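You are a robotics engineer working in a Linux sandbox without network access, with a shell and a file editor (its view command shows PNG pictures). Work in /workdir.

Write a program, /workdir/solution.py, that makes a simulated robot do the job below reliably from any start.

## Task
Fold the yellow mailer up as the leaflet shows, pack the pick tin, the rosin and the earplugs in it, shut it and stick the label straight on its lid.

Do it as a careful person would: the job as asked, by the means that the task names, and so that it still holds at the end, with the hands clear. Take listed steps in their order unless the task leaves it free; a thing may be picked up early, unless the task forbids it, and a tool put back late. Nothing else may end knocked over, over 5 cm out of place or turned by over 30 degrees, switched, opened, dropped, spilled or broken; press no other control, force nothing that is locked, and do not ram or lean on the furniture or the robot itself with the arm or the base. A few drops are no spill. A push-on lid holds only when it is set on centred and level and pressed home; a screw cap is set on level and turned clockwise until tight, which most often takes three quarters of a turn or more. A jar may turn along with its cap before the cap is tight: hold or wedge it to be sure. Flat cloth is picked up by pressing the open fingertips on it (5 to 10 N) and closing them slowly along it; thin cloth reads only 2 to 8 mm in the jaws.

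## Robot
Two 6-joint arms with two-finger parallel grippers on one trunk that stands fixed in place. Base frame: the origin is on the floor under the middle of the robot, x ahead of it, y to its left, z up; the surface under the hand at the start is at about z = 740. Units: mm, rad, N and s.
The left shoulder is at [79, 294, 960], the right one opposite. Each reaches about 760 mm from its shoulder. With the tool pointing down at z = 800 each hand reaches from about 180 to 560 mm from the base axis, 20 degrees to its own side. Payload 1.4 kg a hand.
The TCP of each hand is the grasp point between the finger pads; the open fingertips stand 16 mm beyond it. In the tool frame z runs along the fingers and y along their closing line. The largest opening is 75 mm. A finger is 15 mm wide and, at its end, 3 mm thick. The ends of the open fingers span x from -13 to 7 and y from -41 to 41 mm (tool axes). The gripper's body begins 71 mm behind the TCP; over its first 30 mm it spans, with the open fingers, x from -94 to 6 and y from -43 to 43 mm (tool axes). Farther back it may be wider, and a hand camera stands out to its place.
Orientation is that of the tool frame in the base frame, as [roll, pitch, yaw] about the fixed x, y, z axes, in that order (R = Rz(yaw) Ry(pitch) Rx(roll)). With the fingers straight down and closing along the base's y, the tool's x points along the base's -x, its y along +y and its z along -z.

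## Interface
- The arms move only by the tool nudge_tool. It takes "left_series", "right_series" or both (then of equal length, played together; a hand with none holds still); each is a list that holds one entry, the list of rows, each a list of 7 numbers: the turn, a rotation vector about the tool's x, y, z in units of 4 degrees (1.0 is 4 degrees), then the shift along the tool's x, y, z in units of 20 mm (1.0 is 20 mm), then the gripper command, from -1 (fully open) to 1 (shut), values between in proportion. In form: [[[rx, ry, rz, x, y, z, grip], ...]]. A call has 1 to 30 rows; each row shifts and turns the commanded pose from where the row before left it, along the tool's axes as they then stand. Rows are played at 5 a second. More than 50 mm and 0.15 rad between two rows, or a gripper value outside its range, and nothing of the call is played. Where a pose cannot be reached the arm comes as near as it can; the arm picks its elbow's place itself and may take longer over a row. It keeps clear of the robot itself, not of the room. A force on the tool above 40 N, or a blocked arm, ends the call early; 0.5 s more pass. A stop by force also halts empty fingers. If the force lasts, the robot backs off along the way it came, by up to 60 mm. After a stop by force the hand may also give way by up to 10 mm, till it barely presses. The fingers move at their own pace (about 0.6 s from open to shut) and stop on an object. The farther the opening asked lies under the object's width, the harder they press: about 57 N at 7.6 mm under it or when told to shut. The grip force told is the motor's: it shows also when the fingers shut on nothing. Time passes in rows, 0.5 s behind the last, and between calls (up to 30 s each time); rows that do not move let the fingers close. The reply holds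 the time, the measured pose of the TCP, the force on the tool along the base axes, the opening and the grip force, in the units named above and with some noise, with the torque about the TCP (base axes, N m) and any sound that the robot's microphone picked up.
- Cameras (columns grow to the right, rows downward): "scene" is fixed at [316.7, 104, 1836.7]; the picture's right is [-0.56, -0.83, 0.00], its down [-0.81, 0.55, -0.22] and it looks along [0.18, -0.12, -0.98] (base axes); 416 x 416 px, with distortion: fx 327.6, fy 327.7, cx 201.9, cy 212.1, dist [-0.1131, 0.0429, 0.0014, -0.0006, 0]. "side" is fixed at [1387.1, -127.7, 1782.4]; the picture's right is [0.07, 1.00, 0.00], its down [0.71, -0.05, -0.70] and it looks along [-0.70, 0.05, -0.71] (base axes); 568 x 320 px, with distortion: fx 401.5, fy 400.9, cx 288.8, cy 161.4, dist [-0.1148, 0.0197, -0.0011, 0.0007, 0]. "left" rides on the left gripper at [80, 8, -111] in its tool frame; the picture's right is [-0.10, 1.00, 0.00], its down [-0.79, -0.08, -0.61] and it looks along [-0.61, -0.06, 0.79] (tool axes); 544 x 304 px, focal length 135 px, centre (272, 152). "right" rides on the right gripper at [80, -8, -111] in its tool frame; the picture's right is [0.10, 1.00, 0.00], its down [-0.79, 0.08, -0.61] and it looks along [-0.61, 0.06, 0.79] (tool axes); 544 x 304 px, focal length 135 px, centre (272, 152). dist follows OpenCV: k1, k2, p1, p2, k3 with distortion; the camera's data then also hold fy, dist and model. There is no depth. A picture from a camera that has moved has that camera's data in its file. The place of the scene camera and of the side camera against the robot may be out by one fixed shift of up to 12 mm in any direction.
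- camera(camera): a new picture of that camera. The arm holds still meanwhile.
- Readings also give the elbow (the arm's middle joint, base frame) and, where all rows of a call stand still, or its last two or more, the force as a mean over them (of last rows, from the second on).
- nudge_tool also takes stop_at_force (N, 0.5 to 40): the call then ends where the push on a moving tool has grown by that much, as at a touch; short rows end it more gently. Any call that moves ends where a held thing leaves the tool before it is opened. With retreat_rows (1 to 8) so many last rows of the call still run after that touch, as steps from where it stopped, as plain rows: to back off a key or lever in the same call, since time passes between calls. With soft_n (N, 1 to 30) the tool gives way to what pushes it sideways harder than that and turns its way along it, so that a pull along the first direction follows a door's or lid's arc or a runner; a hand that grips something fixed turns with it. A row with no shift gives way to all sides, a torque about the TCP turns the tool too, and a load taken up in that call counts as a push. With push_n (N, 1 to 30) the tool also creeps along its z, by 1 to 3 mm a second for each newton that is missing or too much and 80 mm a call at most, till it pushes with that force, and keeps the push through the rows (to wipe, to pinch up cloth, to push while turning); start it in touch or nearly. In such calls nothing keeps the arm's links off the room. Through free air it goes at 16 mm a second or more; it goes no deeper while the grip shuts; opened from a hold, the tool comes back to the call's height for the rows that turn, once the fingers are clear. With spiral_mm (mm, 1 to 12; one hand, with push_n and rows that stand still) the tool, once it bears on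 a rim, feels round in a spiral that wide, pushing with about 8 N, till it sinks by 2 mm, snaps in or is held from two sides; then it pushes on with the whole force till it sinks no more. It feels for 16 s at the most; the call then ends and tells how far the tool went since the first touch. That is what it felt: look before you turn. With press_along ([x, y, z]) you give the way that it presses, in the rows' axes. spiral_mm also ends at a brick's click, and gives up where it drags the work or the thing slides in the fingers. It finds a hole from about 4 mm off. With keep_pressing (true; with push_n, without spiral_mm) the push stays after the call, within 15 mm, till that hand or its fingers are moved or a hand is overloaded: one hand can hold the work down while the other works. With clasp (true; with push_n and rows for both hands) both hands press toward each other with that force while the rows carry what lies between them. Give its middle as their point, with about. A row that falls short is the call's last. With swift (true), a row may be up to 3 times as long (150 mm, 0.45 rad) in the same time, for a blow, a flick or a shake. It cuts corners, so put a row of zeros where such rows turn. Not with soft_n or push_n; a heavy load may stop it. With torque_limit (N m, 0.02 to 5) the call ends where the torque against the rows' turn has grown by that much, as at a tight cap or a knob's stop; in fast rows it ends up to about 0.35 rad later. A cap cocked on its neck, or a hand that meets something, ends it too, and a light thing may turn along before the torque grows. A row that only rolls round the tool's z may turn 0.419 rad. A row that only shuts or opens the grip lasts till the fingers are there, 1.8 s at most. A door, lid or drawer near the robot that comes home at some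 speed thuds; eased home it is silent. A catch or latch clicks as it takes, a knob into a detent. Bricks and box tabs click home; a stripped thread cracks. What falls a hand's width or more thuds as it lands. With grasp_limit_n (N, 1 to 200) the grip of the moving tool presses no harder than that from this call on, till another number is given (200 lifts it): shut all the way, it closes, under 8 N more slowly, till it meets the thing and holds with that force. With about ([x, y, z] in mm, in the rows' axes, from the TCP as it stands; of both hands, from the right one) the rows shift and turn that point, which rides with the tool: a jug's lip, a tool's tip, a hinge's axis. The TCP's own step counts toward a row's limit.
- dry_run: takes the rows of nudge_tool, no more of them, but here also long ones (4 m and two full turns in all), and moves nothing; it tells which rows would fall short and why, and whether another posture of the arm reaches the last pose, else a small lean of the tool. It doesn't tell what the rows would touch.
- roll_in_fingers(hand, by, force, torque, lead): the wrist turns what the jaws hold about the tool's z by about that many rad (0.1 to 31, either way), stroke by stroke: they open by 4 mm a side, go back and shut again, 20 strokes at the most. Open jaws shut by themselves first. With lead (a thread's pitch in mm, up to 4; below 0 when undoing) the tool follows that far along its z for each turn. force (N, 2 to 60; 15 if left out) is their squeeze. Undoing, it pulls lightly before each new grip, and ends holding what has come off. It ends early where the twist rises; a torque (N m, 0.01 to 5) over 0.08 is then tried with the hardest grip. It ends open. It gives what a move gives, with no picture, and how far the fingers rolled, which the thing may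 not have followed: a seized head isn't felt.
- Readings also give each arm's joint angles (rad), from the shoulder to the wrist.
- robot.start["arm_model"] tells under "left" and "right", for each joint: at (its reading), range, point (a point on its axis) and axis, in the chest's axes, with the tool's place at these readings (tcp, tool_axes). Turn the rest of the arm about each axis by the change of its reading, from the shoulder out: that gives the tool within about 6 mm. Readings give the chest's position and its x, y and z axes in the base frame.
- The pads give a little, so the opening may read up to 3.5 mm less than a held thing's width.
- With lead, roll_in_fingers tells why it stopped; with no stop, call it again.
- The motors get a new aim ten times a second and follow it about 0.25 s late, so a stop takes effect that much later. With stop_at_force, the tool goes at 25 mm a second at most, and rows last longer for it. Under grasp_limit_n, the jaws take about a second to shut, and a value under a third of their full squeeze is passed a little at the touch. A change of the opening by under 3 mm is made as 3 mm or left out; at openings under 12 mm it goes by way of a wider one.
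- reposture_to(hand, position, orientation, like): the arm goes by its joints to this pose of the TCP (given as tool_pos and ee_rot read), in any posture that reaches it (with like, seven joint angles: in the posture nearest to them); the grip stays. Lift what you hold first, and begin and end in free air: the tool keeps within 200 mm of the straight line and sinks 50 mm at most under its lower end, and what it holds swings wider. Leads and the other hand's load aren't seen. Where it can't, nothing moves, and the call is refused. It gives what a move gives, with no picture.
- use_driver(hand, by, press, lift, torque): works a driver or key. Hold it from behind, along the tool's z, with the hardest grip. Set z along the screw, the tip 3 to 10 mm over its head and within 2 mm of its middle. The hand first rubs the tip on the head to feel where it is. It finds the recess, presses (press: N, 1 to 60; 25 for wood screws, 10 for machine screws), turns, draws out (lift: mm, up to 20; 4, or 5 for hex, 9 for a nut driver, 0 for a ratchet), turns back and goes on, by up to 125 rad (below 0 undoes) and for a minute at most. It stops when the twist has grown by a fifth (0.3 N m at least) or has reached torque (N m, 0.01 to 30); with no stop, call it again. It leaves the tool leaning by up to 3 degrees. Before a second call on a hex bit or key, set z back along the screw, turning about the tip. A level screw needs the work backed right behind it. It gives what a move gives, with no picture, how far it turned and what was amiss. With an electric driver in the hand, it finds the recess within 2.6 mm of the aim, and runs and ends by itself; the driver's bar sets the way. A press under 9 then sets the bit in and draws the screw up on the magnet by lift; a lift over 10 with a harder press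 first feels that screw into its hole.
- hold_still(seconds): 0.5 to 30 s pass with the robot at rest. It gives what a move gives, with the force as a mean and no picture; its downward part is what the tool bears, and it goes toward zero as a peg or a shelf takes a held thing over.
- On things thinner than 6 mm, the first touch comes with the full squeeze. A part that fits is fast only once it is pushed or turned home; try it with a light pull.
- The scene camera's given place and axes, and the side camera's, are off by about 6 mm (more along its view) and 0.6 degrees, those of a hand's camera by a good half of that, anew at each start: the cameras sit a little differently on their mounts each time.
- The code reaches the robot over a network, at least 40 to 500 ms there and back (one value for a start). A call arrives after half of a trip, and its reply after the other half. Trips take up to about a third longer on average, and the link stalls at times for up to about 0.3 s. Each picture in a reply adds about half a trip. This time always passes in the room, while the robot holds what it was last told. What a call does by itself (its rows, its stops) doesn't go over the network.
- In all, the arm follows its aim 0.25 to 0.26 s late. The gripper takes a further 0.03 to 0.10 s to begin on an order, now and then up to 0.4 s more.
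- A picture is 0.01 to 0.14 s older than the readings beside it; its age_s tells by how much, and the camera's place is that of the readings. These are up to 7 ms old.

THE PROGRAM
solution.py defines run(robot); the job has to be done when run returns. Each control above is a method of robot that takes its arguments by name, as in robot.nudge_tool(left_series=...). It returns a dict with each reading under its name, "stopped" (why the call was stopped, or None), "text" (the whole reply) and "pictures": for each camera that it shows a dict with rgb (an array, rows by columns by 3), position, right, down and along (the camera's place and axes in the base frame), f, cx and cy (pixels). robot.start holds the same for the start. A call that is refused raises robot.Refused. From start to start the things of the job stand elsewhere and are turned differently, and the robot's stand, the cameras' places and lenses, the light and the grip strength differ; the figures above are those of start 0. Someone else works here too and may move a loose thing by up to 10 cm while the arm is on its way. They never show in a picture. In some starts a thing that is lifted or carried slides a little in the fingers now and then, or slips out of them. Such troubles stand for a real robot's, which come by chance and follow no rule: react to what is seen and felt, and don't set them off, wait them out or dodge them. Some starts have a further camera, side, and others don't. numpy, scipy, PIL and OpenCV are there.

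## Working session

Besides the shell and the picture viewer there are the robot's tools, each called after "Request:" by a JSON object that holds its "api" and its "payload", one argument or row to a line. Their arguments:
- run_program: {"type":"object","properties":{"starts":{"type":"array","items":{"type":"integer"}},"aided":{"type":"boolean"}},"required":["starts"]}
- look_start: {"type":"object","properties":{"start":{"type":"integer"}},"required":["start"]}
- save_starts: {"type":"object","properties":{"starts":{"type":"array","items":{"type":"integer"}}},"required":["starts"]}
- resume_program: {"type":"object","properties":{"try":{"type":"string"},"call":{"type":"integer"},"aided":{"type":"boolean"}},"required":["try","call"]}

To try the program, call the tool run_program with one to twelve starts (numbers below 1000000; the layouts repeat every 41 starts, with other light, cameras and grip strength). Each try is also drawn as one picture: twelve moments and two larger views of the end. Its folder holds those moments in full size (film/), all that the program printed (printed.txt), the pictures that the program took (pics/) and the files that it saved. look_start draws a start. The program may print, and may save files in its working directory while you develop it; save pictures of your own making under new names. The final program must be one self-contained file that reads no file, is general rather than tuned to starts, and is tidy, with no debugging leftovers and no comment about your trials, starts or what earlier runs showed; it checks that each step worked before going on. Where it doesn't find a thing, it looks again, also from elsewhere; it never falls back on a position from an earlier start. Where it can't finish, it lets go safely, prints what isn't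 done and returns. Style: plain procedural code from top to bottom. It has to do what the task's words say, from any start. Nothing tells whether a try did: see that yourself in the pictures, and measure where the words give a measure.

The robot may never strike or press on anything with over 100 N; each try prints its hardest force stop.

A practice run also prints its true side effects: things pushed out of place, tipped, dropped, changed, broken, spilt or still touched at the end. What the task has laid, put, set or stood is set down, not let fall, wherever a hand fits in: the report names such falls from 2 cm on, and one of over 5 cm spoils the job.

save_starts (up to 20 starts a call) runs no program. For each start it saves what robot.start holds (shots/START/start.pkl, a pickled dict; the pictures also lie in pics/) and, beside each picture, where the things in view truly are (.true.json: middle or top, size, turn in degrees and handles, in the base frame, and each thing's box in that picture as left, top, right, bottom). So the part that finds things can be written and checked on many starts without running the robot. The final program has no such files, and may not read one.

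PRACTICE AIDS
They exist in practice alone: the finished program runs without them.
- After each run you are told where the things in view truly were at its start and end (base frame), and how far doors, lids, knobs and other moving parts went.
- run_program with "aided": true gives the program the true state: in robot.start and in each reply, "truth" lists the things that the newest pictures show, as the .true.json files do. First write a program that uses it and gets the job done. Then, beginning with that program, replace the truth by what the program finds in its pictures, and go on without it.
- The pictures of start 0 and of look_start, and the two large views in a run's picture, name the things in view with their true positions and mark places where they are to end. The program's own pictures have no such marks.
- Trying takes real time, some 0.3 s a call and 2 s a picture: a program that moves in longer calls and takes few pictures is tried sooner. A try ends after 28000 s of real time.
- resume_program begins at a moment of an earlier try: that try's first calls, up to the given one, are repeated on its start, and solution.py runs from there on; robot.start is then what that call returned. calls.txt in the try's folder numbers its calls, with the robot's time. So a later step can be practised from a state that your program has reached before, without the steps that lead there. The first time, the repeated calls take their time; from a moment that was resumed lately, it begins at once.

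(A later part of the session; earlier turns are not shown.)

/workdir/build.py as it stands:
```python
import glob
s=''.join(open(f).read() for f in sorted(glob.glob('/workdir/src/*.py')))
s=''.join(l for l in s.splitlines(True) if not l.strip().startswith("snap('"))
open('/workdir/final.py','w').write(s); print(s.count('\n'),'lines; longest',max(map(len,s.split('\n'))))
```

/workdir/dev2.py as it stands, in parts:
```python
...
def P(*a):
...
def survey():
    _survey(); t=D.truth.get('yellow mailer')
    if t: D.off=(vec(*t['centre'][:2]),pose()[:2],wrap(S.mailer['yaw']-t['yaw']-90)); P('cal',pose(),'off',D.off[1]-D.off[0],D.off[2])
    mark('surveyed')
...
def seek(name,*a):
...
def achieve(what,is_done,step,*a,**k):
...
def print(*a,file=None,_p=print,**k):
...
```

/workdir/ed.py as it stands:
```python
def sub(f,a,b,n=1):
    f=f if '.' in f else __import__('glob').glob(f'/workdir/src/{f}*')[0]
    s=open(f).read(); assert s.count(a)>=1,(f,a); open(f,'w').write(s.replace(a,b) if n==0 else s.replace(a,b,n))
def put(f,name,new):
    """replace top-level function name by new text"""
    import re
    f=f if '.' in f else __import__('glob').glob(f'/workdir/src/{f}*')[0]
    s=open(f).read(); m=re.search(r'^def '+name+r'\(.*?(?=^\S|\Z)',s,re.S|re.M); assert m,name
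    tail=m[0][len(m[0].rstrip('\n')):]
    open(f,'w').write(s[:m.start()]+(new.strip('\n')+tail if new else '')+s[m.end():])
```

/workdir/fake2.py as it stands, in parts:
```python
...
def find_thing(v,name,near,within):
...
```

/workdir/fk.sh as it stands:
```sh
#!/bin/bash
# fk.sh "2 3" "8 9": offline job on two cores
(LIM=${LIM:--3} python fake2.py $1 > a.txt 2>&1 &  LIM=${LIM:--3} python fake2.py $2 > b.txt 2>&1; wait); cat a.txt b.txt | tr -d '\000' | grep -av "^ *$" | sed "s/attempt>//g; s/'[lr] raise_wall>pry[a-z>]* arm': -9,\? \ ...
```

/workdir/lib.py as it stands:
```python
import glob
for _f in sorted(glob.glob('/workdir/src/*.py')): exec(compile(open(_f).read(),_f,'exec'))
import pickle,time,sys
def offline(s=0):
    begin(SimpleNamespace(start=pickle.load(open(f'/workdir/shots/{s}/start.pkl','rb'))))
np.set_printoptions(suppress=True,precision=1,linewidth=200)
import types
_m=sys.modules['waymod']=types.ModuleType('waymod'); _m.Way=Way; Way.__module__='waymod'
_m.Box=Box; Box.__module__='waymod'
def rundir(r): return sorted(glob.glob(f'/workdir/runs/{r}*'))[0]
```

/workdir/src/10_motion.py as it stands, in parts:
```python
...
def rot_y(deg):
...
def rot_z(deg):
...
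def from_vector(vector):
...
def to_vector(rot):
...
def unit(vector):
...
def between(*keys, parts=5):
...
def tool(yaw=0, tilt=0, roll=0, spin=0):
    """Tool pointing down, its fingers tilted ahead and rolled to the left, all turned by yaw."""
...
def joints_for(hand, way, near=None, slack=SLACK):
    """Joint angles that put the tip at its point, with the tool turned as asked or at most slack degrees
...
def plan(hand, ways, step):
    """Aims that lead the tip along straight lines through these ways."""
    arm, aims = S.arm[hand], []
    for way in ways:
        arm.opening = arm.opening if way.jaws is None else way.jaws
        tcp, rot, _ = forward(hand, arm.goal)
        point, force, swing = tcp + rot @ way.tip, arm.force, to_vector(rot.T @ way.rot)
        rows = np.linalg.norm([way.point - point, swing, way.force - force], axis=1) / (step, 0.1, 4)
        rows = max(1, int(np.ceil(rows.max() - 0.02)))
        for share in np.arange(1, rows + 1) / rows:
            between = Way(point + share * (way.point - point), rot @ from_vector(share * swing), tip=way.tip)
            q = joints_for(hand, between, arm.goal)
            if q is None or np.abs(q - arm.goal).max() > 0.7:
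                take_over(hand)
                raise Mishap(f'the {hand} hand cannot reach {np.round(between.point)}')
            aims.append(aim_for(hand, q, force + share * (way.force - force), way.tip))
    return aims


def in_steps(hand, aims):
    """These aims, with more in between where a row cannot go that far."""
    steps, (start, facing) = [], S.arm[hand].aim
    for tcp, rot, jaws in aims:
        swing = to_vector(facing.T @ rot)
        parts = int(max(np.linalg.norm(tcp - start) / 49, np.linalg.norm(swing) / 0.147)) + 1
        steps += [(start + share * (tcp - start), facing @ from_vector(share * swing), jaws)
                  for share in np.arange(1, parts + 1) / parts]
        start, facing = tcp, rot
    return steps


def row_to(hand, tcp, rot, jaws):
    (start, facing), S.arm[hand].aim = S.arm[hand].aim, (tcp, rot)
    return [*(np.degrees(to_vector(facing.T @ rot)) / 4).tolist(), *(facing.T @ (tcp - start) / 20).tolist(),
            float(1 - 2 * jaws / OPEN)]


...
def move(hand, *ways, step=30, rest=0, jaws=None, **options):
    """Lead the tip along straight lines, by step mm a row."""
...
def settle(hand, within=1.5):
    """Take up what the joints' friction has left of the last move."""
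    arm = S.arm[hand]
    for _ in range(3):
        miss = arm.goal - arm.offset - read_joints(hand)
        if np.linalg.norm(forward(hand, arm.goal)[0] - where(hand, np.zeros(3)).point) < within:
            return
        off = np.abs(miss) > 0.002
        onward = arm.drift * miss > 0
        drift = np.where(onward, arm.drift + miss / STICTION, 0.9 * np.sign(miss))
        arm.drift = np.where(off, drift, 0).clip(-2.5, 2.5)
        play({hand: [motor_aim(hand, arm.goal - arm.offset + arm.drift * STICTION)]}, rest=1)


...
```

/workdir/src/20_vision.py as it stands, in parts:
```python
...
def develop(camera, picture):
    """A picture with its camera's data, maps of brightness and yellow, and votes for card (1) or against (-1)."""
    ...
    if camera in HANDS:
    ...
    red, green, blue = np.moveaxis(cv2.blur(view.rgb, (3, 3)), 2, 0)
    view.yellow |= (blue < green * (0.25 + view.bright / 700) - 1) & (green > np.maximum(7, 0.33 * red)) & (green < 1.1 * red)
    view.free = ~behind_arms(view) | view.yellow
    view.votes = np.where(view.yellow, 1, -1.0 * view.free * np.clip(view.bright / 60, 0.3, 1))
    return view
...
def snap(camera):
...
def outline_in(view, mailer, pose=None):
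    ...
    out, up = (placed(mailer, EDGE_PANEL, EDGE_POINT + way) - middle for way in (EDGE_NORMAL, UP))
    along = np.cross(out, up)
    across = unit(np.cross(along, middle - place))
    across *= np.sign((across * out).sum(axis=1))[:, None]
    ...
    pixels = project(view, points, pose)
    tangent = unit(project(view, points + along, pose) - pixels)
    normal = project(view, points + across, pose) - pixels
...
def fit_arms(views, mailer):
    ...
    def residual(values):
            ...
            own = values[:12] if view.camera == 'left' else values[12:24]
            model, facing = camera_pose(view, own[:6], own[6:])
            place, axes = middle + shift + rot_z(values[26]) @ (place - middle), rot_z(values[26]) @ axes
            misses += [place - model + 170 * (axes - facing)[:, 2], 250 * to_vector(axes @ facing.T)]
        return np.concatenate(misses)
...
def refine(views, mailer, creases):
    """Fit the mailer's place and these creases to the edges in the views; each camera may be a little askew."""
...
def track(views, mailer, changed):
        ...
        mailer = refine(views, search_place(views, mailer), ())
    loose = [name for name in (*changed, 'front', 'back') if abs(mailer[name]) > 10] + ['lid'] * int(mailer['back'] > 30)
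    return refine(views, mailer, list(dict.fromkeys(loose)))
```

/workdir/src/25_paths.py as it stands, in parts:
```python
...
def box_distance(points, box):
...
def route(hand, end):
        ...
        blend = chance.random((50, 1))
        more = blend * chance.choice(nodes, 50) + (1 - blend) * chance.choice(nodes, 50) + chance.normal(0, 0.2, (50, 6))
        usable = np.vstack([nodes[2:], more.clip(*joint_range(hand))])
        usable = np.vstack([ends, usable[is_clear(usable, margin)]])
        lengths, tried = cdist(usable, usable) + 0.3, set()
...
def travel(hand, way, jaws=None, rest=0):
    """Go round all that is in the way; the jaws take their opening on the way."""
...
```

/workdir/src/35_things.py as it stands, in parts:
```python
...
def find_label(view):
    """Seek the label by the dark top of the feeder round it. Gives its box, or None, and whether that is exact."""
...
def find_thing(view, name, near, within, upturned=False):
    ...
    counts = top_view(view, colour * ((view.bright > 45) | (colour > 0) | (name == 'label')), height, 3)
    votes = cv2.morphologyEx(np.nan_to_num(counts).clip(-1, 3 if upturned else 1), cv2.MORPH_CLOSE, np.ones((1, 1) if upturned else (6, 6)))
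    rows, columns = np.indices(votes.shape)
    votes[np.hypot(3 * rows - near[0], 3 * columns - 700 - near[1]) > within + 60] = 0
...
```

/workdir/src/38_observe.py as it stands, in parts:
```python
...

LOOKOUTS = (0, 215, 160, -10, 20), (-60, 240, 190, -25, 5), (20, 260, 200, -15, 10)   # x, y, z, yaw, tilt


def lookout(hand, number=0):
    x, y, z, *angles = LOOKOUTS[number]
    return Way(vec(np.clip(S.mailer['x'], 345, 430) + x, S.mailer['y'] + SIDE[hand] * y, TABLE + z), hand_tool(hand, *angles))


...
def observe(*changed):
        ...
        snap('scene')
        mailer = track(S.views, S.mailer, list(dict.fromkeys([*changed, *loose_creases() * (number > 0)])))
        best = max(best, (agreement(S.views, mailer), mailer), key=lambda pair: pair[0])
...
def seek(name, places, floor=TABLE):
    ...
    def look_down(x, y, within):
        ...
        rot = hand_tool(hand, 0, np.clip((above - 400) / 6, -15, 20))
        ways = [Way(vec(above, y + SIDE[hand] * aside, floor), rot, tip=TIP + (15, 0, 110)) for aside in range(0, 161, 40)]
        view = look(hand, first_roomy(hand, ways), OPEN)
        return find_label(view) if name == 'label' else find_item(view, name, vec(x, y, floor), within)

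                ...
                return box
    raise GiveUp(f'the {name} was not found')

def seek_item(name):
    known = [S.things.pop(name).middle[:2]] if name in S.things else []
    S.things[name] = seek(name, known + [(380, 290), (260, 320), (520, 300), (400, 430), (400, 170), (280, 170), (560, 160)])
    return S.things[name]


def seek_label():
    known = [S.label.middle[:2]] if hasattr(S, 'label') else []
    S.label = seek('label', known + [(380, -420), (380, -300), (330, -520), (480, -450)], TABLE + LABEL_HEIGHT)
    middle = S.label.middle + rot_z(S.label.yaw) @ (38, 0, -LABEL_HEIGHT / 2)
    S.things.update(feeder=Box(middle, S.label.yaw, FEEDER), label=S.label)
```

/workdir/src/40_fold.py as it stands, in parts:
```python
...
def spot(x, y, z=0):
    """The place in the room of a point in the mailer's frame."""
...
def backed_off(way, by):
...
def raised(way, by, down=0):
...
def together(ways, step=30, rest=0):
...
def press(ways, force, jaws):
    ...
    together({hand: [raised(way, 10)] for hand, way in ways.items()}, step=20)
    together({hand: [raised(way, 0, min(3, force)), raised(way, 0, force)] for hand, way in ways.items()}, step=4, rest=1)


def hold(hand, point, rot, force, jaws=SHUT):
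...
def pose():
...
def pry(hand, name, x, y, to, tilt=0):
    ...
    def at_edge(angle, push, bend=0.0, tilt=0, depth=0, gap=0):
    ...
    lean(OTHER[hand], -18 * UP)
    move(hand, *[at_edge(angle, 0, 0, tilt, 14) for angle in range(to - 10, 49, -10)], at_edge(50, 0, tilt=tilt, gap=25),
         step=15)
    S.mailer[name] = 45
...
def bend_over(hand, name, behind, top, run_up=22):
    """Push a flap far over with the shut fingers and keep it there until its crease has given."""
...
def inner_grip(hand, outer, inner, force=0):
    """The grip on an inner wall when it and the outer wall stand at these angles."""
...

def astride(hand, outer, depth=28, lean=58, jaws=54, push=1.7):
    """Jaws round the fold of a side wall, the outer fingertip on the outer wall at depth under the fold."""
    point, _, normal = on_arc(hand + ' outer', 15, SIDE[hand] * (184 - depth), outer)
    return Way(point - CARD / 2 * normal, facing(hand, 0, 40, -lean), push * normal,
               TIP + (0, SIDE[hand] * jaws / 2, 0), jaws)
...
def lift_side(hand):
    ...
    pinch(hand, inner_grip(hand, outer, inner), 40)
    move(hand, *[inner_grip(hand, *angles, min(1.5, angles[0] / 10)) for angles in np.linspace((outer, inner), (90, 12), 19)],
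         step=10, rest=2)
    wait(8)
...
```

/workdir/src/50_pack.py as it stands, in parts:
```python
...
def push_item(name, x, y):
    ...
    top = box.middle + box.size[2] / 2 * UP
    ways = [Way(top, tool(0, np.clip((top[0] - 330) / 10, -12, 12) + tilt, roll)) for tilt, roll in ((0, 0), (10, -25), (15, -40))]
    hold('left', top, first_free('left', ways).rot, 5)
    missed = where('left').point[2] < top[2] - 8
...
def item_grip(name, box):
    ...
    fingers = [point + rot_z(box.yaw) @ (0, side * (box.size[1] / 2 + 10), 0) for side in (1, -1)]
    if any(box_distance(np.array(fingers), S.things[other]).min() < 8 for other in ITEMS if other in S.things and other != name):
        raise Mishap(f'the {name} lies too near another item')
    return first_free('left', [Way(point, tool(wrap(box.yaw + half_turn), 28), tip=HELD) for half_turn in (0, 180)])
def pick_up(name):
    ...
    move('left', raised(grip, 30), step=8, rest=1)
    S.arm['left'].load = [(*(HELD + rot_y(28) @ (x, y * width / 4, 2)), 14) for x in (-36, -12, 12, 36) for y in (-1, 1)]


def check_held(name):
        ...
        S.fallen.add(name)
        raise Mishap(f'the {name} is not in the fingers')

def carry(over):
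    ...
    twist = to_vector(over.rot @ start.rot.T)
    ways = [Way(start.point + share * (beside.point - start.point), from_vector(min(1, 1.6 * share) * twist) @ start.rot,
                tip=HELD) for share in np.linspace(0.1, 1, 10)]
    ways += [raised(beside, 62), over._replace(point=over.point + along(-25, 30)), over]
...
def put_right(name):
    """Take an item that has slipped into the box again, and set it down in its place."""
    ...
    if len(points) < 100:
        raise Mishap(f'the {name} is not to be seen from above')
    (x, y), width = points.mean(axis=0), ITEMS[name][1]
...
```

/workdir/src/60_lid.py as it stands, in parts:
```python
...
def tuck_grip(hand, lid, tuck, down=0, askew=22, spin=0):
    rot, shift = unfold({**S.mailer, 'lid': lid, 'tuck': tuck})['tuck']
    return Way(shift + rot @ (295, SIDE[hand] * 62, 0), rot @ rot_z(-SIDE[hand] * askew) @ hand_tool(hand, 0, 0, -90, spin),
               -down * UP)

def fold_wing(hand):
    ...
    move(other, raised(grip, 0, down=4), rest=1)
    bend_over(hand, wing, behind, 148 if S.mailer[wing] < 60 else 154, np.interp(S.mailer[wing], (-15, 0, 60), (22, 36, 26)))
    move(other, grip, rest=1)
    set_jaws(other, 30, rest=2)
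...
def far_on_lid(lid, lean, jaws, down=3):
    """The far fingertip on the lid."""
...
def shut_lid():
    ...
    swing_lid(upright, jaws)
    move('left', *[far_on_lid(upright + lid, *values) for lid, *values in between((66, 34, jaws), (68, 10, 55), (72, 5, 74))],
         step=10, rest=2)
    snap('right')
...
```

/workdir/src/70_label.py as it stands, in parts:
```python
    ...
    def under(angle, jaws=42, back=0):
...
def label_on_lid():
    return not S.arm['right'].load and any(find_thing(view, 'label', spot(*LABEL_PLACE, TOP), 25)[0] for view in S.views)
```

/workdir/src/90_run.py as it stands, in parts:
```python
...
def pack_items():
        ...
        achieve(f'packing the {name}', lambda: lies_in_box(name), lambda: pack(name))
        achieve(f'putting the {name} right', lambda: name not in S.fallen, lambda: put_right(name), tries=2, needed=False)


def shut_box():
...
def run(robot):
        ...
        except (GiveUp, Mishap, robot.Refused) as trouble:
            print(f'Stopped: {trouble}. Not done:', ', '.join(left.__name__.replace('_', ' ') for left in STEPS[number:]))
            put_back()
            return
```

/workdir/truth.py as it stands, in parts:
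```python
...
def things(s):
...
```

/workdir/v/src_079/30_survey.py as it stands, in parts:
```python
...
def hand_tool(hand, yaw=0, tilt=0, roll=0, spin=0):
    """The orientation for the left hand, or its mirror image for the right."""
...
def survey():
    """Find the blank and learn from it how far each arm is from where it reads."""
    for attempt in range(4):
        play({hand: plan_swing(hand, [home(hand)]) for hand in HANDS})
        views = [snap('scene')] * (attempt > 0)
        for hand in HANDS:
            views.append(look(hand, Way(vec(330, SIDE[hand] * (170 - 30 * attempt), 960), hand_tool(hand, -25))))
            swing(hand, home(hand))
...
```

```bash
cd /workdir && python - <<'E'
from ed import *
sub('70','''    seek_label()
    travel('right', backed_off(under(-12, back=14), 45), 42, rest=1)
    snap('right')
''','''    for _ in range(3):
        seek_label()
        travel('right', backed_off(under(-12, back=14), 45), 42, rest=1)
        seen, _ = find_label(snap('right'))
        if seen and np.linalg.norm(seen.middle - S.label.middle) < 12:
            break
''')
sub('50',"f'the {name} is not in the fingers'","f'the fingers do not hold the {name}'")
sub('50',"f'the {name} lies too near another item'","f'there is no room for the fingers beside the {name}'")
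sub('50',"f'the {name} is not to be seen from above'","f'the view from above does not show the {name}'")
sub('38',"f'the {name} was not found'","f'no view shows the {name}'")
sub('10','''            between = Way(point + share * (way.point - point), rot @ from_vector(share * swing), tip=way.tip)
            q = joints_for(hand, between, arm.goal)''','''            partway = Way(point + share * (way.point - point), rot @ from_vector(share * twist), tip=way.tip)
            q = joints_for(hand, partway, arm.goal)''')
sub('10',"np.round(between.point)","np.round(partway.point)")
sub('10',"point, force, swing = tcp","point, force, twist = tcp")
sub('10',"way.point - point, swing, way.force","way.point - point, twist, way.force")
sub('10','''    steps, (start, facing) = [], S.arm[hand].aim
    for tcp, rot, jaws in aims:
        swing = to_vector(facing.T @ rot)
        parts = int(max(np.linalg.norm(tcp - start) / 49, np.linalg.norm(swing) / 0.147)) + 1
        steps += [(start + share * (tcp - start), facing @ from_vector(share * swing), jaws)
                  for share in np.arange(1, parts + 1) / parts]
        start, facing = tcp, rot''','''    steps, (start, axes) = [], S.arm[hand].aim
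    for tcp, rot, jaws in aims:
        twist = to_vector(axes.T @ rot)
        parts = int(max(np.linalg.norm(tcp - start) / 49, np.linalg.norm(twist) / 0.147)) + 1
        steps += [(start + share * (tcp - start), axes @ from_vector(share * twist), jaws)
                  for share in np.arange(1, parts + 1) / parts]
        start, axes = tcp, rot''')
sub('10','''    (start, facing), S.arm[hand].aim = S.arm[hand].aim, (tcp, rot)
    return [*(np.degrees(to_vector(facing.T @ rot)) / 4).tolist(), *(facing.T @ (tcp - start) / 20).tolist(),''','''    (start, axes), S.arm[hand].aim = S.arm[hand].aim, (tcp, rot)
    return [*(np.degrees(to_vector(axes.T @ rot)) / 4).tolist(), *(axes.T @ (tcp - start) / 20).tolist(),''')
sub('30','for attempt in range(4)','for number in range(4)')
sub('30','(attempt > 0)','(number > 0)')
sub('30','30 * attempt','30 * number')
E
python build.py; awk 'length>120{print FILENAME":"FNR": "length}' src/*.py; python - <<'E'
import ast,re,collections
s=open('/workdir/final.py').read(); t=ast.parse(s)
top={}
for n in t.body:
    if isinstance(n,(ast.FunctionDef,ast.ClassDef)): top.setdefault(n.name,[]).append(n.lineno)
    elif isinstance(n,ast.Assign):
        for x in ast.walk(n.targets[0]):
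            if isinstance(x,ast.Name): top.setdefault(x.id,[]).append(n.lineno)
use=collections.Counter(n.id for n in ast.walk(t) if isinstance(n,ast.Name) and isinstance(n.ctx,ast.Load))
print('unused',[k for k in top if not use[k]],'dups',[k for k,v in top.items() if len(v)>1])
for f in t.body:
    if isinstance(f,ast.FunctionDef):
        loc={n.id for n in ast.walk(f) if isinstance(n,ast.Name) and isinstance(n.ctx,ast.Store)}|{a.arg for n in ast.walk(f) if isinstance(n,ast.arguments) for a in n.args+n.kwonlyargs}|{n.name for n in ast.walk(f) if isinstance(n,ast.FunctionDef) and n is not f}
        ld={n.id for n in ast.walk(f) if isinstance(n,ast.Name) and isinstance(n.ctx,ast.Load)}
        a=loc&set(top); b=loc-ld-{'_'}
        if a or b: print(f.name,'shadows',a or '','unused',b or '')
E
```

```text
2066 lines; longest 140
src/20_vision.py:122: 126
src/20_vision.py:410: 121
src/25_paths.py:93: 121
src/35_things.py:97: 140
src/38_observe.py:10: 126
src/38_observe.py:59: 123
src/38_observe.py:76: 125
src/40_fold.py:43: 122
src/40_fold.py:239: 121
src/40_fold.py:376: 126
src/50_pack.py:27: 131
src/50_pack.py:63: 129
src/50_pack.py:89: 121
src/50_pack.py:103: 121
src/60_lid.py:7: 124
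src/60_lid.py:22: 125
src/60_lid.py:128: 126
src/70_label.py:78: 121
src/90_run.py:42: 122
src/90_run.py:80: 122
unused ['run'] dups []
project shadows {'pose'} unused 
outline_in shadows {'pose', 'along'} unused 
match_outline shadows {'pose'} unused 
fit_arms shadows {'facing', 'pose'} unused 
refine shadows {'pose'} unused 
astride shadows {'lean'} unused 
lid_tool shadows {'lean'} unused 
astride_lid shadows {'lean'} unused 
far_on_lid shadows {'lean'} unused 
swing_lid shadows {'lean'} unused 
```

```bash
cd /workdir && cp -r src v/src_094 && python - <<'E'
from ed import *
import re
def rename(f,old,new):
    import glob
    p=glob.glob(f'src/{f}*')[0]; s=open(p).read(); open(p,'w').write(re.sub(old,new,s))
sub('20','''    view.yellow |= (blue < green * (0.25 + view.bright / 700) - 1) & (green > np.maximum(7, 0.33 * red)) & (green < 1.1 * red)
''','''    view.yellow |= ((blue < green * (0.25 + view.bright / 700) - 1)
                    & (green > np.maximum(7, 0.33 * red)) & (green < 1.1 * red))
''')
sub('20','''    loose = [name for name in (*changed, 'front', 'back') if abs(mailer[name]) > 10] + ['lid'] * int(mailer['back'] > 30)
    return refine(views, mailer, list(dict.fromkeys(loose)))''','''    loose = [name for name in (*changed, 'front', 'back') if abs(mailer[name]) > 10]
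    if mailer['back'] > 30:
        loose.append('lid')
    return refine(views, mailer, list(dict.fromkeys(loose)))''')
sub('20','''    along = np.cross(out, up)
    across = unit(np.cross(along, middle - place))''','''    lengthwise = np.cross(out, up)
    across = unit(np.cross(lengthwise, middle - place))''')
sub('20','points + along, pose','points + lengthwise, pose')
sub('20','model, facing = camera_pose','model, model_axes = camera_pose')
sub('20','(axes - facing)[:, 2], 250 * to_vector(axes @ facing.T)','(axes - model_axes)[:, 2], 250 * to_vector(axes @ model_axes.T)')
sub('25','''        more = blend * chance.choice(nodes, 50) + (1 - blend) * chance.choice(nodes, 50) + chance.normal(0, 0.2, (50, 6))
''','''        more = blend * chance.choice(nodes, 50) + (1 - blend) * chance.choice(nodes, 50)
        more += chance.normal(0, 0.2, more.shape)
''')
sub('35','''    votes = cv2.morphologyEx(np.nan_to_num(counts).clip(-1, 3 if upturned else 1), cv2.MORPH_CLOSE, np.ones((1, 1) if upturned else (6, 6)))
''','''    votes = np.nan_to_num(counts)
    if not upturned:
        votes = cv2.morphologyEx(votes.clip(-1, 1), cv2.MORPH_CLOSE, np.ones((6, 6)))
''')
sub('38','''    return Way(vec(np.clip(S.mailer['x'], 345, 430) + x, S.mailer['y'] + SIDE[hand] * y, TABLE + z), hand_tool(hand, *angles))
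''','''    point = vec(np.clip(S.mailer['x'], 345, 430) + x, S.mailer['y'] + SIDE[hand] * y, TABLE + z)
    return Way(point, hand_tool(hand, *angles))
''')
sub('38','''        ways = [Way(vec(above, y + SIDE[hand] * aside, floor), rot, tip=TIP + (15, 0, 110)) for aside in range(0, 161, 40)]
''','''        ways = [Way(vec(above, y + SIDE[hand] * aside, floor), rot, tip=TIP + (15, 0, 110))
                for aside in range(0, 161, 40)]
''')
sub('38','''    S.things[name] = seek(name, known + [(380, 290), (260, 320), (520, 300), (400, 430), (400, 170), (280, 170), (560, 160)])
''','''    S.things[name] = seek(name, known + ITEM_SEARCH)
''')
sub('38',"known + [(380, -420), (380, -300), (330, -520), (480, -450)], TABLE","known + LABEL_SEARCH, TABLE")
sub('38','''   # x, y, z, yaw, tilt
''','''   # x, y, z, yaw, tilt

# Places to look down from; together they cover the table on either side of the mailer.
ITEM_SEARCH = [(380, 290), (260, 320), (520, 300), (400, 430), (400, 170), (280, 170), (560, 160)]
LABEL_SEARCH = [(380, -420), (380, -300), (330, -520), (480, -450)]
''')
sub('40','''    together({hand: [raised(way, 0, min(3, force)), raised(way, 0, force)] for hand, way in ways.items()}, step=4, rest=1)
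''','''    together({hand: [raised(way, 0, min(3, force)), raised(way, 0, force)] for hand, way in ways.items()},
             step=4, rest=1)
''')
sub('40','''    move(hand, *[at_edge(angle, 0, 0, tilt, 14) for angle in range(to - 10, 49, -10)], at_edge(50, 0, tilt=tilt, gap=25),
         step=15)''','''    move(hand, *[at_edge(angle, 0, 0, tilt, 14) for angle in range(to - 10, 49, -10)],
         at_edge(50, 0, tilt=tilt, gap=25), step=15)''')
sub('40','''    move(hand, *[inner_grip(hand, *angles, min(1.5, angles[0] / 10)) for angles in np.linspace((outer, inner), (90, 12), 19)],
         step=10, rest=2)''','''    move(hand, *[inner_grip(hand, *angles, min(1.5, angles[0] / 10))
                 for angles in np.linspace((outer, inner), (90, 12), 19)], step=10, rest=2)''')
sub('40','depth=28, lean=58','depth=28, slant=58'); sub('40','0, 40, -lean)','0, 40, -slant)')
rename('60',r'\blean\b','slant')
rename('40',r'\bpose\(\)','mailer_pose()')
sub('50','''    ways = [Way(top, tool(0, np.clip((top[0] - 330) / 10, -12, 12) + tilt, roll)) for tilt, roll in ((0, 0), (10, -25), (15, -40))]
''','''    ahead = np.clip((top[0] - 330) / 10, -12, 12)
    ways = [Way(top, tool(0, ahead + tilt, roll)) for tilt, roll in ((0, 0), (10, -25), (15, -40))]
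''')
sub('50','''    if any(box_distance(np.array(fingers), S.things[other]).min() < 8 for other in ITEMS if other in S.things and other != name):
''','''    others = [S.things[other] for other in ITEMS if other in S.things and other != name]
    if any(box_distance(np.array(fingers), other).min() < 8 for other in others):
''')
sub('50','''    S.arm['left'].load = [(*(HELD + rot_y(28) @ (x, y * width / 4, 2)), 14) for x in (-36, -12, 12, 36) for y in (-1, 1)]
''','''    S.arm['left'].load = [(*(HELD + rot_y(28) @ (x, y * width / 4, 2)), 14)
                          for x in (-36, -12, 12, 36) for y in (-1, 1)]
''')
sub('50','''    ways = [Way(start.point + share * (beside.point - start.point), from_vector(min(1, 1.6 * share) * twist) @ start.rot,
                tip=HELD) for share in np.linspace(0.1, 1, 10)]''','''    ways = [Way(start.point + share * (beside.point - start.point),
                from_vector(min(1, 1.6 * share) * twist) @ start.rot, tip=HELD) for share in np.linspace(0.1, 1, 10)]''')
sub('60','''    return Way(shift + rot @ (295, SIDE[hand] * 62, 0), rot @ rot_z(-SIDE[hand] * askew) @ hand_tool(hand, 0, 0, -90, spin),
               -down * UP)''','''    return Way(shift + rot @ (295, SIDE[hand] * 62, 0),
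               rot @ rot_z(-SIDE[hand] * askew) @ hand_tool(hand, 0, 0, -90, spin), -down * UP)''')
sub('60','''    bend_over(hand, wing, behind, 148 if S.mailer[wing] < 60 else 154, np.interp(S.mailer[wing], (-15, 0, 60), (22, 36, 26)))
''','''    run_up = np.interp(S.mailer[wing], (-15, 0, 60), (22, 36, 26))
    bend_over(hand, wing, behind, 148 if S.mailer[wing] < 60 else 154, run_up)
''')
sub('60','''    move('left', *[far_on_lid(upright + lid, *values) for lid, *values in between((66, 34, jaws), (68, 10, 55), (72, 5, 74))],
         step=10, rest=2)''','''    move('left', *[far_on_lid(upright + lid, *values)
                   for lid, *values in between((66, 34, jaws), (68, 10, 55), (72, 5, 74))], step=10, rest=2)''')
sub('70','''    return not S.arm['right'].load and any(find_thing(view, 'label', spot(*LABEL_PLACE, TOP), 25)[0] for view in S.views)
''','''    place = spot(*LABEL_PLACE, TOP)
    return not S.arm['right'].load and any(find_thing(view, 'label', place, 25)[0] for view in S.views)
''')
sub('90','''        achieve(f'putting the {name} right', lambda: name not in S.fallen, lambda: put_right(name), tries=2, needed=False)
''','''        achieve(f'putting the {name} right', lambda: name not in S.fallen, lambda: put_right(name),
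                tries=2, needed=False)
''')
sub('90','''            print(f'Stopped: {trouble}. Not done:', ', '.join(left.__name__.replace('_', ' ') for left in STEPS[number:]))
''','''            undone = ', '.join(later.__name__.replace('_', ' ') for later in STEPS[number:])
            print(f'Stopped: {trouble}. Not done: {undone}.')
''')
sub('dev2.py','pose()[:2],wrap','mailer_pose()[:2],wrap'); sub('dev2.py',"P('cal',pose()","P('cal',mailer_pose()")
E
grep -n "[^_]pose()" src/*.py dev2.py fake2.py; python build.py; awk 'length>120{print FILENAME":"FNR": "$0}' src/*.py; timeout 400 ./fk.sh "3 15" "1 39"
```

```text
2086 lines; longest 120
3 [385.   0.] end call 505 t 1211  
     {pushes: 3, l make_room>push_item>hold STRETCH: 19, l make_room>push_item STRETCH: 38, raise_wall>pinch SLACK: 5, fold_ear>bend_over SLACK: 5}
15 [368.  50.] end call 509 t 1220  
     {pushes: 3, raise_wall>put_at SLACK: 7, }
1 [385.  23.] end call 501 t 1194  
     {pushes: 3, raise_wall>put_at SLACK: 6, raise_wall>pinch SLACK: 17, raise_wall SLACK: 4, shut_lid>hand_tuck_over SLACK: 5}
39 [345.  14.] end call 489 t 1184  
     {pushes: 3, make_room>push_item>hold SLACK: 12, make_room>push_item SLACK: 12, fold_ear>bend_over SLACK: 5}
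```

Request:
{"api": "run_program", "payload": {
  "starts": [43,46,48,51,52,53,55,58,76,68,85,97],
  "aided": true
}}

```text
start 43: the program ran to its end; ended at 1774 s after 788 calls; force stops 0; side effects: none; picture: runs/095_start43/film.png
truly, at the start (base frame, mm): yellow mailer middle [447.0, -15.0, 741.0], turned -90.0 degrees; pick tin middle [381.0, 338.0, 748.0], turned -90.0 degrees; yellow mailer inside top [451.0, -15.0, 743.0], turned -90.0 degrees; rosin middle [581.0, 301.0, 748.0], turned -140.0 degrees; earplugs middle [485.0, 328.0, 748.0], turned -77.0 degrees; label middle [425.0, -364.0, 815.0], turned -97.0 degrees; label feeder middle [463.0, -368.0, 777.0], turned -97.0 degrees; yellow mailer right inner wall middle [448.0, -236.0, 741.0], turned to 0.0 degrees (shut 90.0, open 0.0); yellow mailer right wall top middle [448.0, -196.0, 741.0], turned to 0.0 degrees (shut 90.0, open 0.0); yellow mailer right front ear middle [353.0, -142.0, 741.0], turned to -0.0 degrees (shut 90.0, open 0.0); yellow mailer right outer wall middle [448.0, -156.0, 741.0], turned to -0.0 degrees (shut 90.0, open 0.0); yellow mailer left inner wall middle [446.0, 205.0, 741.0], turned to 0.0 degrees (shut 90.0, open 0.0); yellow mailer right back ear middle [542.0, -141.0, 741.0], turned to 0.0 degrees (shut 90.0, open 0.0); yellow mailer left wall top middle [446.0, 166.0, 741.0], turned to 0.0 degrees (shut 90.0, open 0.0)
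truly, at the end (base frame, mm): yellow mailer middle [388.0, -18.0, 741.0], turned -71.0 degrees; pick tin middle [403.0, -47.0, 751.0], turned -162.0 degrees; yellow mailer inside top [391.0, -17.0, 743.0], turned -71.0 degrees; rosin middle [390.0, 19.0, 751.0], turned -162.0 degrees; earplugs middle [408.0, -32.0, 768.0], turned 18.0 degrees; label middle [392.0, -40.0, 815.0], turned -71.0 degrees; yellow mailer right wall top middle [421.0, -113.0, 816.0], turned to 88.1 degrees (shut 90.0, open 0.0); yellow mailer left wall top middle [355.0, 76.0, 816.0], turned to 87.3 degrees (shut 90.0, open 0.0); yellow mailer right front ear middle [390.0, -124.0, 777.0], turned to 89.5 degrees (shut 90.0, open 0.0); yellow mailer left back ear middle [385.0, 87.0, 777.0], turned to 89.5 degrees (shut 90.0, open 0.0); yellow mailer right outer wall middle [422.0, -116.0, 779.0], turned to 89.6 degrees (shut 90.0, open 0.0); yellow mailer left outer wall middle [354.0, 79.0, 779.0], turned to 89.6 degrees (shut 90.0, open 0.0); yellow mailer right lid wing middle [420.0, -105.0, 786.0], turned to 90.4 degrees (shut 90.0, open 0.0); yellow mailer left lid wing middle [359.0, 69.0, 786.0], turned to 90.6 degrees (shut 90.0, open 0.0); yellow mailer right inner wall middle [420.0, -109.0, 779.0], turned to 91.4 degrees (shut 90.0, open 0.0); yellow mailer left inner wall middle [356.0, 72.0, 779.0], turned to 92.2 degrees (shut 90.0, open 0.0)
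truly, parts that move: yellow mailer right inner wall turns from 90 (shut) to 0 (open) degrees: 0 at the start, 0 to 139.1 on the way, 91.4 at the end; yellow mailer right wall top turns from 90 (shut) to 0 (open) degrees: 0 at the start, -2.8 to 89.1 on the way, 88.1 at the end; yellow mailer right front ear turns from 90 (shut) to 0 (open) degrees: -0 at the start, -23.8 to 146.5 on the way, 89.5 at the end; yellow mailer right outer wall turns from 90 (shut) to 0 (open) degrees: -0 at the start, -1.1 to 90.4 on the way, 89.6 at the end; yellow mailer left inner wall turns from 90 (shut) to 0 (open) degrees: 0 at the start, 0 to 133.8 on the way, 92.2 at the end; yellow mailer right back ear turns from 90 (shut) to 0 (open) degrees: 0 at the start, -1.1 to 150.9 on the way, 89.5 at the end; yellow mailer left wall top turns from 90 (shut) to 0 (open) degrees: 0 at the start, -2.7 to 89.7 on the way, 87.3 at the end; yellow mailer left front ear turns from 90 (shut) to 0 (open) degrees: -0 at the start, -1.2 to 142.9 on the way, 89.5 at the end

start 46: the program ran to its end; ended at 1599 s after 803 calls; force stops 1, the hardest at 40 N; side effects: none; picture: runs/095_start46/film.png
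truly, at the start (base frame, mm): yellow mailer middle [372.0, -95.0, 741.0], turned -97.0 degrees; pick tin middle [273.0, 215.0, 748.0], turned -95.0 degrees; yellow mailer inside top [376.0, -95.0, 743.0], turned -97.0 degrees; rosin middle [497.0, 245.0, 748.0], turned -30.0 degrees; earplugs middle [360.0, 230.0, 748.0], turned -86.0 degrees; label middle [372.0, -469.0, 815.0], turned -77.0 degrees; yellow mailer front wall middle [277.0, -83.0, 741.0], turned to 0.0 degrees (shut 90.0, open 0.0); yellow mailer left front ear middle [293.0, 42.0, 741.0], turned to -0.0 degrees (shut 90.0, open 0.0); yellow mailer left inner wall middle [399.0, 124.0, 741.0], turned to 0.0 degrees (shut 90.0, open 0.0); yellow mailer right front ear middle [262.0, -209.0, 741.0], turned to -0.0 degrees (shut 90.0, open 0.0); yellow mailer left wall top middle [394.0, 84.0, 741.0], turned to 0.0 degrees (shut 90.0, open 0.0); yellow mailer right outer wall middle [354.0, -234.0, 741.0], turned to -0.0 degrees (shut 90.0, open 0.0); yellow mailer left outer wall middle [389.0, 44.0, 741.0], turned to -0.0 degrees (shut 90.0, open 0.0); yellow mailer right wall top middle [349.0, -274.0, 741.0], turned to 0.0 degrees (shut 90.0, open 0.0); yellow mailer back wall middle [467.0, -107.0, 741.0], turned to -0.0 degrees (shut 90.0, open 0.0); yellow mailer right back ear middle [450.0, -232.0, 741.0], turned to 0.0 degrees (shut 90.0, open 0.0)
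truly, at the end (base frame, mm): yellow mailer middle [377.0, -29.0, 741.0], turned -63.0 degrees; pick tin middle [397.0, -55.0, 751.0], turned 24.0 degrees; yellow mailer inside top [380.0, -27.0, 743.0], turned -63.0 degrees; rosin middle [368.0, 7.0, 751.0], turned 25.0 degrees; earplugs middle [400.0, -48.0, 768.0], turned 24.0 degrees; label middle [382.0, -49.0, 815.0], turned -63.0 degrees; yellow mailer left wall top middle [332.0, 61.0, 817.0], turned to 73.3 degrees (shut 90.0, open 0.0); yellow mailer right wall top middle [422.0, -118.0, 816.0], turned to 80.1 degrees (shut 90.0, open 0.0); yellow mailer left back ear middle [361.0, 75.0, 777.0], turned to 89.6 degrees (shut 90.0, open 0.0); yellow mailer right front ear middle [392.0, -133.0, 777.0], turned to 89.5 degrees (shut 90.0, open 0.0); yellow mailer left outer wall middle [331.0, 64.0, 779.0], turned to 89.8 degrees (shut 90.0, open 0.0); yellow mailer left lid wing middle [338.0, 52.0, 786.0], turned to 94.9 degrees (shut 90.0, open 0.0); yellow mailer left inner wall middle [334.0, 57.0, 781.0], turned to 105.9 degrees (shut 90.0, open 0.0); yellow mailer right outer wall middle [423.0, -121.0, 779.0], turned to 89.7 degrees (shut 90.0, open 0.0); yellow mailer right lid wing middle [420.0, -110.0, 786.0], turned to 89.5 degrees (shut 90.0, open 0.0); yellow mailer right inner wall middle [420.0, -115.0, 780.0], turned to 99.3 degrees (shut 90.0, open 0.0)
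truly, parts that move: yellow mailer front wall turns from 90 (shut) to 0 (open) degrees: 0 at the start, 0 to 141 on the way, 89.4 at the end; yellow mailer left front ear turns from 90 (shut) to 0 (open) degrees: -0 at the start, -1.2 to 141.7 on the way, 89.6 at the end; yellow mailer left inner wall turns from 90 (shut) to 0 (open) degrees: 0 at the start, 0 to 128.9 on the way, 105.9 at the end; yellow mailer right front ear turns from 90 (shut) to 0 (open) degrees: -0 at the start, -25.7 to 146.8 on the way, 89.5 at the end; yellow mailer left wall top turns from 90 (shut) to 0 (open) degrees: 0 at the start, -2.8 to 79.6 on the way, 73.3 at the end; yellow mailer right outer wall turns from 90 (shut) to 0 (open) degrees: -0 at the start, -2.7 to 90.4 on the way, 89.7 at the end; yellow mailer left outer wall turns from 90 (shut) to 0 (open) degrees: -0 at the start, -0.1 to 92.3 on the way, 89.8 at the end; yellow mailer right wall top turns from 90 (shut) to 0 (open) degrees: 0 at the start, -2.7 to 80.9 on the way, 80.1 at the end
sticking the label on: the label is still on its feeder

start 48: the program ran to its end; ended at 1460 s after 791 calls; force stops 0; side effects: none; picture: runs/095_start48/film.png
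truly, at the start (base frame, mm): yellow mailer middle [446.0, -189.0, 741.0], turned -109.0 degrees; pick tin middle [300.0, 225.0, 748.0], turned -89.0 degrees; yellow mailer inside top [450.0, -190.0, 743.0], turned -109.0 degrees; rosin middle [549.0, 254.0, 748.0], turned -38.0 degrees; earplugs middle [435.0, 194.0, 748.0], turned -109.0 degrees; label middle [423.0, -525.0, 815.0], turned -83.0 degrees; yellow mailer front wall middle [355.0, -158.0, 741.0], turned to 0.0 degrees (shut 90.0, open 0.0); yellow mailer right front ear middle [316.0, -278.0, 741.0], turned to -0.0 degrees (shut 90.0, open 0.0); yellow mailer left front ear middle [397.0, -39.0, 741.0], turned to -0.0 degrees (shut 90.0, open 0.0); yellow mailer right outer wall middle [401.0, -322.0, 741.0], turned to -0.0 degrees (shut 90.0, open 0.0); yellow mailer left outer wall middle [491.0, -56.0, 741.0], turned to -0.0 degrees (shut 90.0, open 0.0); yellow mailer right wall top middle [388.0, -360.0, 741.0], turned to 0.0 degrees (shut 90.0, open 0.0); yellow mailer back wall middle [537.0, -219.0, 741.0], turned to -0.0 degrees (shut 90.0, open 0.0); yellow mailer left wall top middle [504.0, -17.0, 741.0], turned to 0.0 degrees (shut 90.0, open 0.0); yellow mailer right inner wall middle [376.0, -398.0, 741.0], turned to 0.0 degrees (shut 90.0, open 0.0); yellow mailer right back ear middle [495.0, -339.0, 741.0], turned to 0.0 degrees (shut 90.0, open 0.0)
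truly, at the end (base frame, mm): yellow mailer middle [388.0, -27.0, 741.0], turned -69.0 degrees; pick tin middle [405.0, -49.0, 751.0], turned 20.0 degrees; yellow mailer inside top [392.0, -25.0, 743.0], turned -69.0 degrees; rosin middle [383.0, 11.0, 751.0], turned 20.0 degrees; earplugs middle [399.0, -43.0, 768.0], turned -158.0 degrees; label middle [396.0, -47.0, 815.0], turned -70.0 degrees; yellow mailer right wall top middle [424.0, -120.0, 816.0], turned to 88.1 degrees (shut 90.0, open 0.0); yellow mailer left wall top middle [353.0, 67.0, 816.0], turned to 78.7 degrees (shut 90.0, open 0.0); yellow mailer right front ear middle [393.0, -132.0, 777.0], turned to 89.5 degrees (shut 90.0, open 0.0); yellow mailer right outer wall middle [425.0, -124.0, 779.0], turned to 89.6 degrees (shut 90.0, open 0.0); yellow mailer left back ear middle [383.0, 78.0, 777.0], turned to 89.6 degrees (shut 90.0, open 0.0); yellow mailer right lid wing middle [422.0, -110.0, 786.0], turned to 93.8 degrees (shut 90.0, open 0.0); yellow mailer right inner wall middle [423.0, -117.0, 779.0], turned to 91.4 degrees (shut 90.0, open 0.0); yellow mailer left outer wall middle [352.0, 70.0, 779.0], turned to 89.7 degrees (shut 90.0, open 0.0); yellow mailer left lid wing middle [357.0, 60.0, 786.0], turned to 89.2 degrees (shut 90.0, open 0.0); yellow mailer left inner wall middle [354.0, 63.0, 780.0], turned to 100.6 degrees (shut 90.0, open 0.0)
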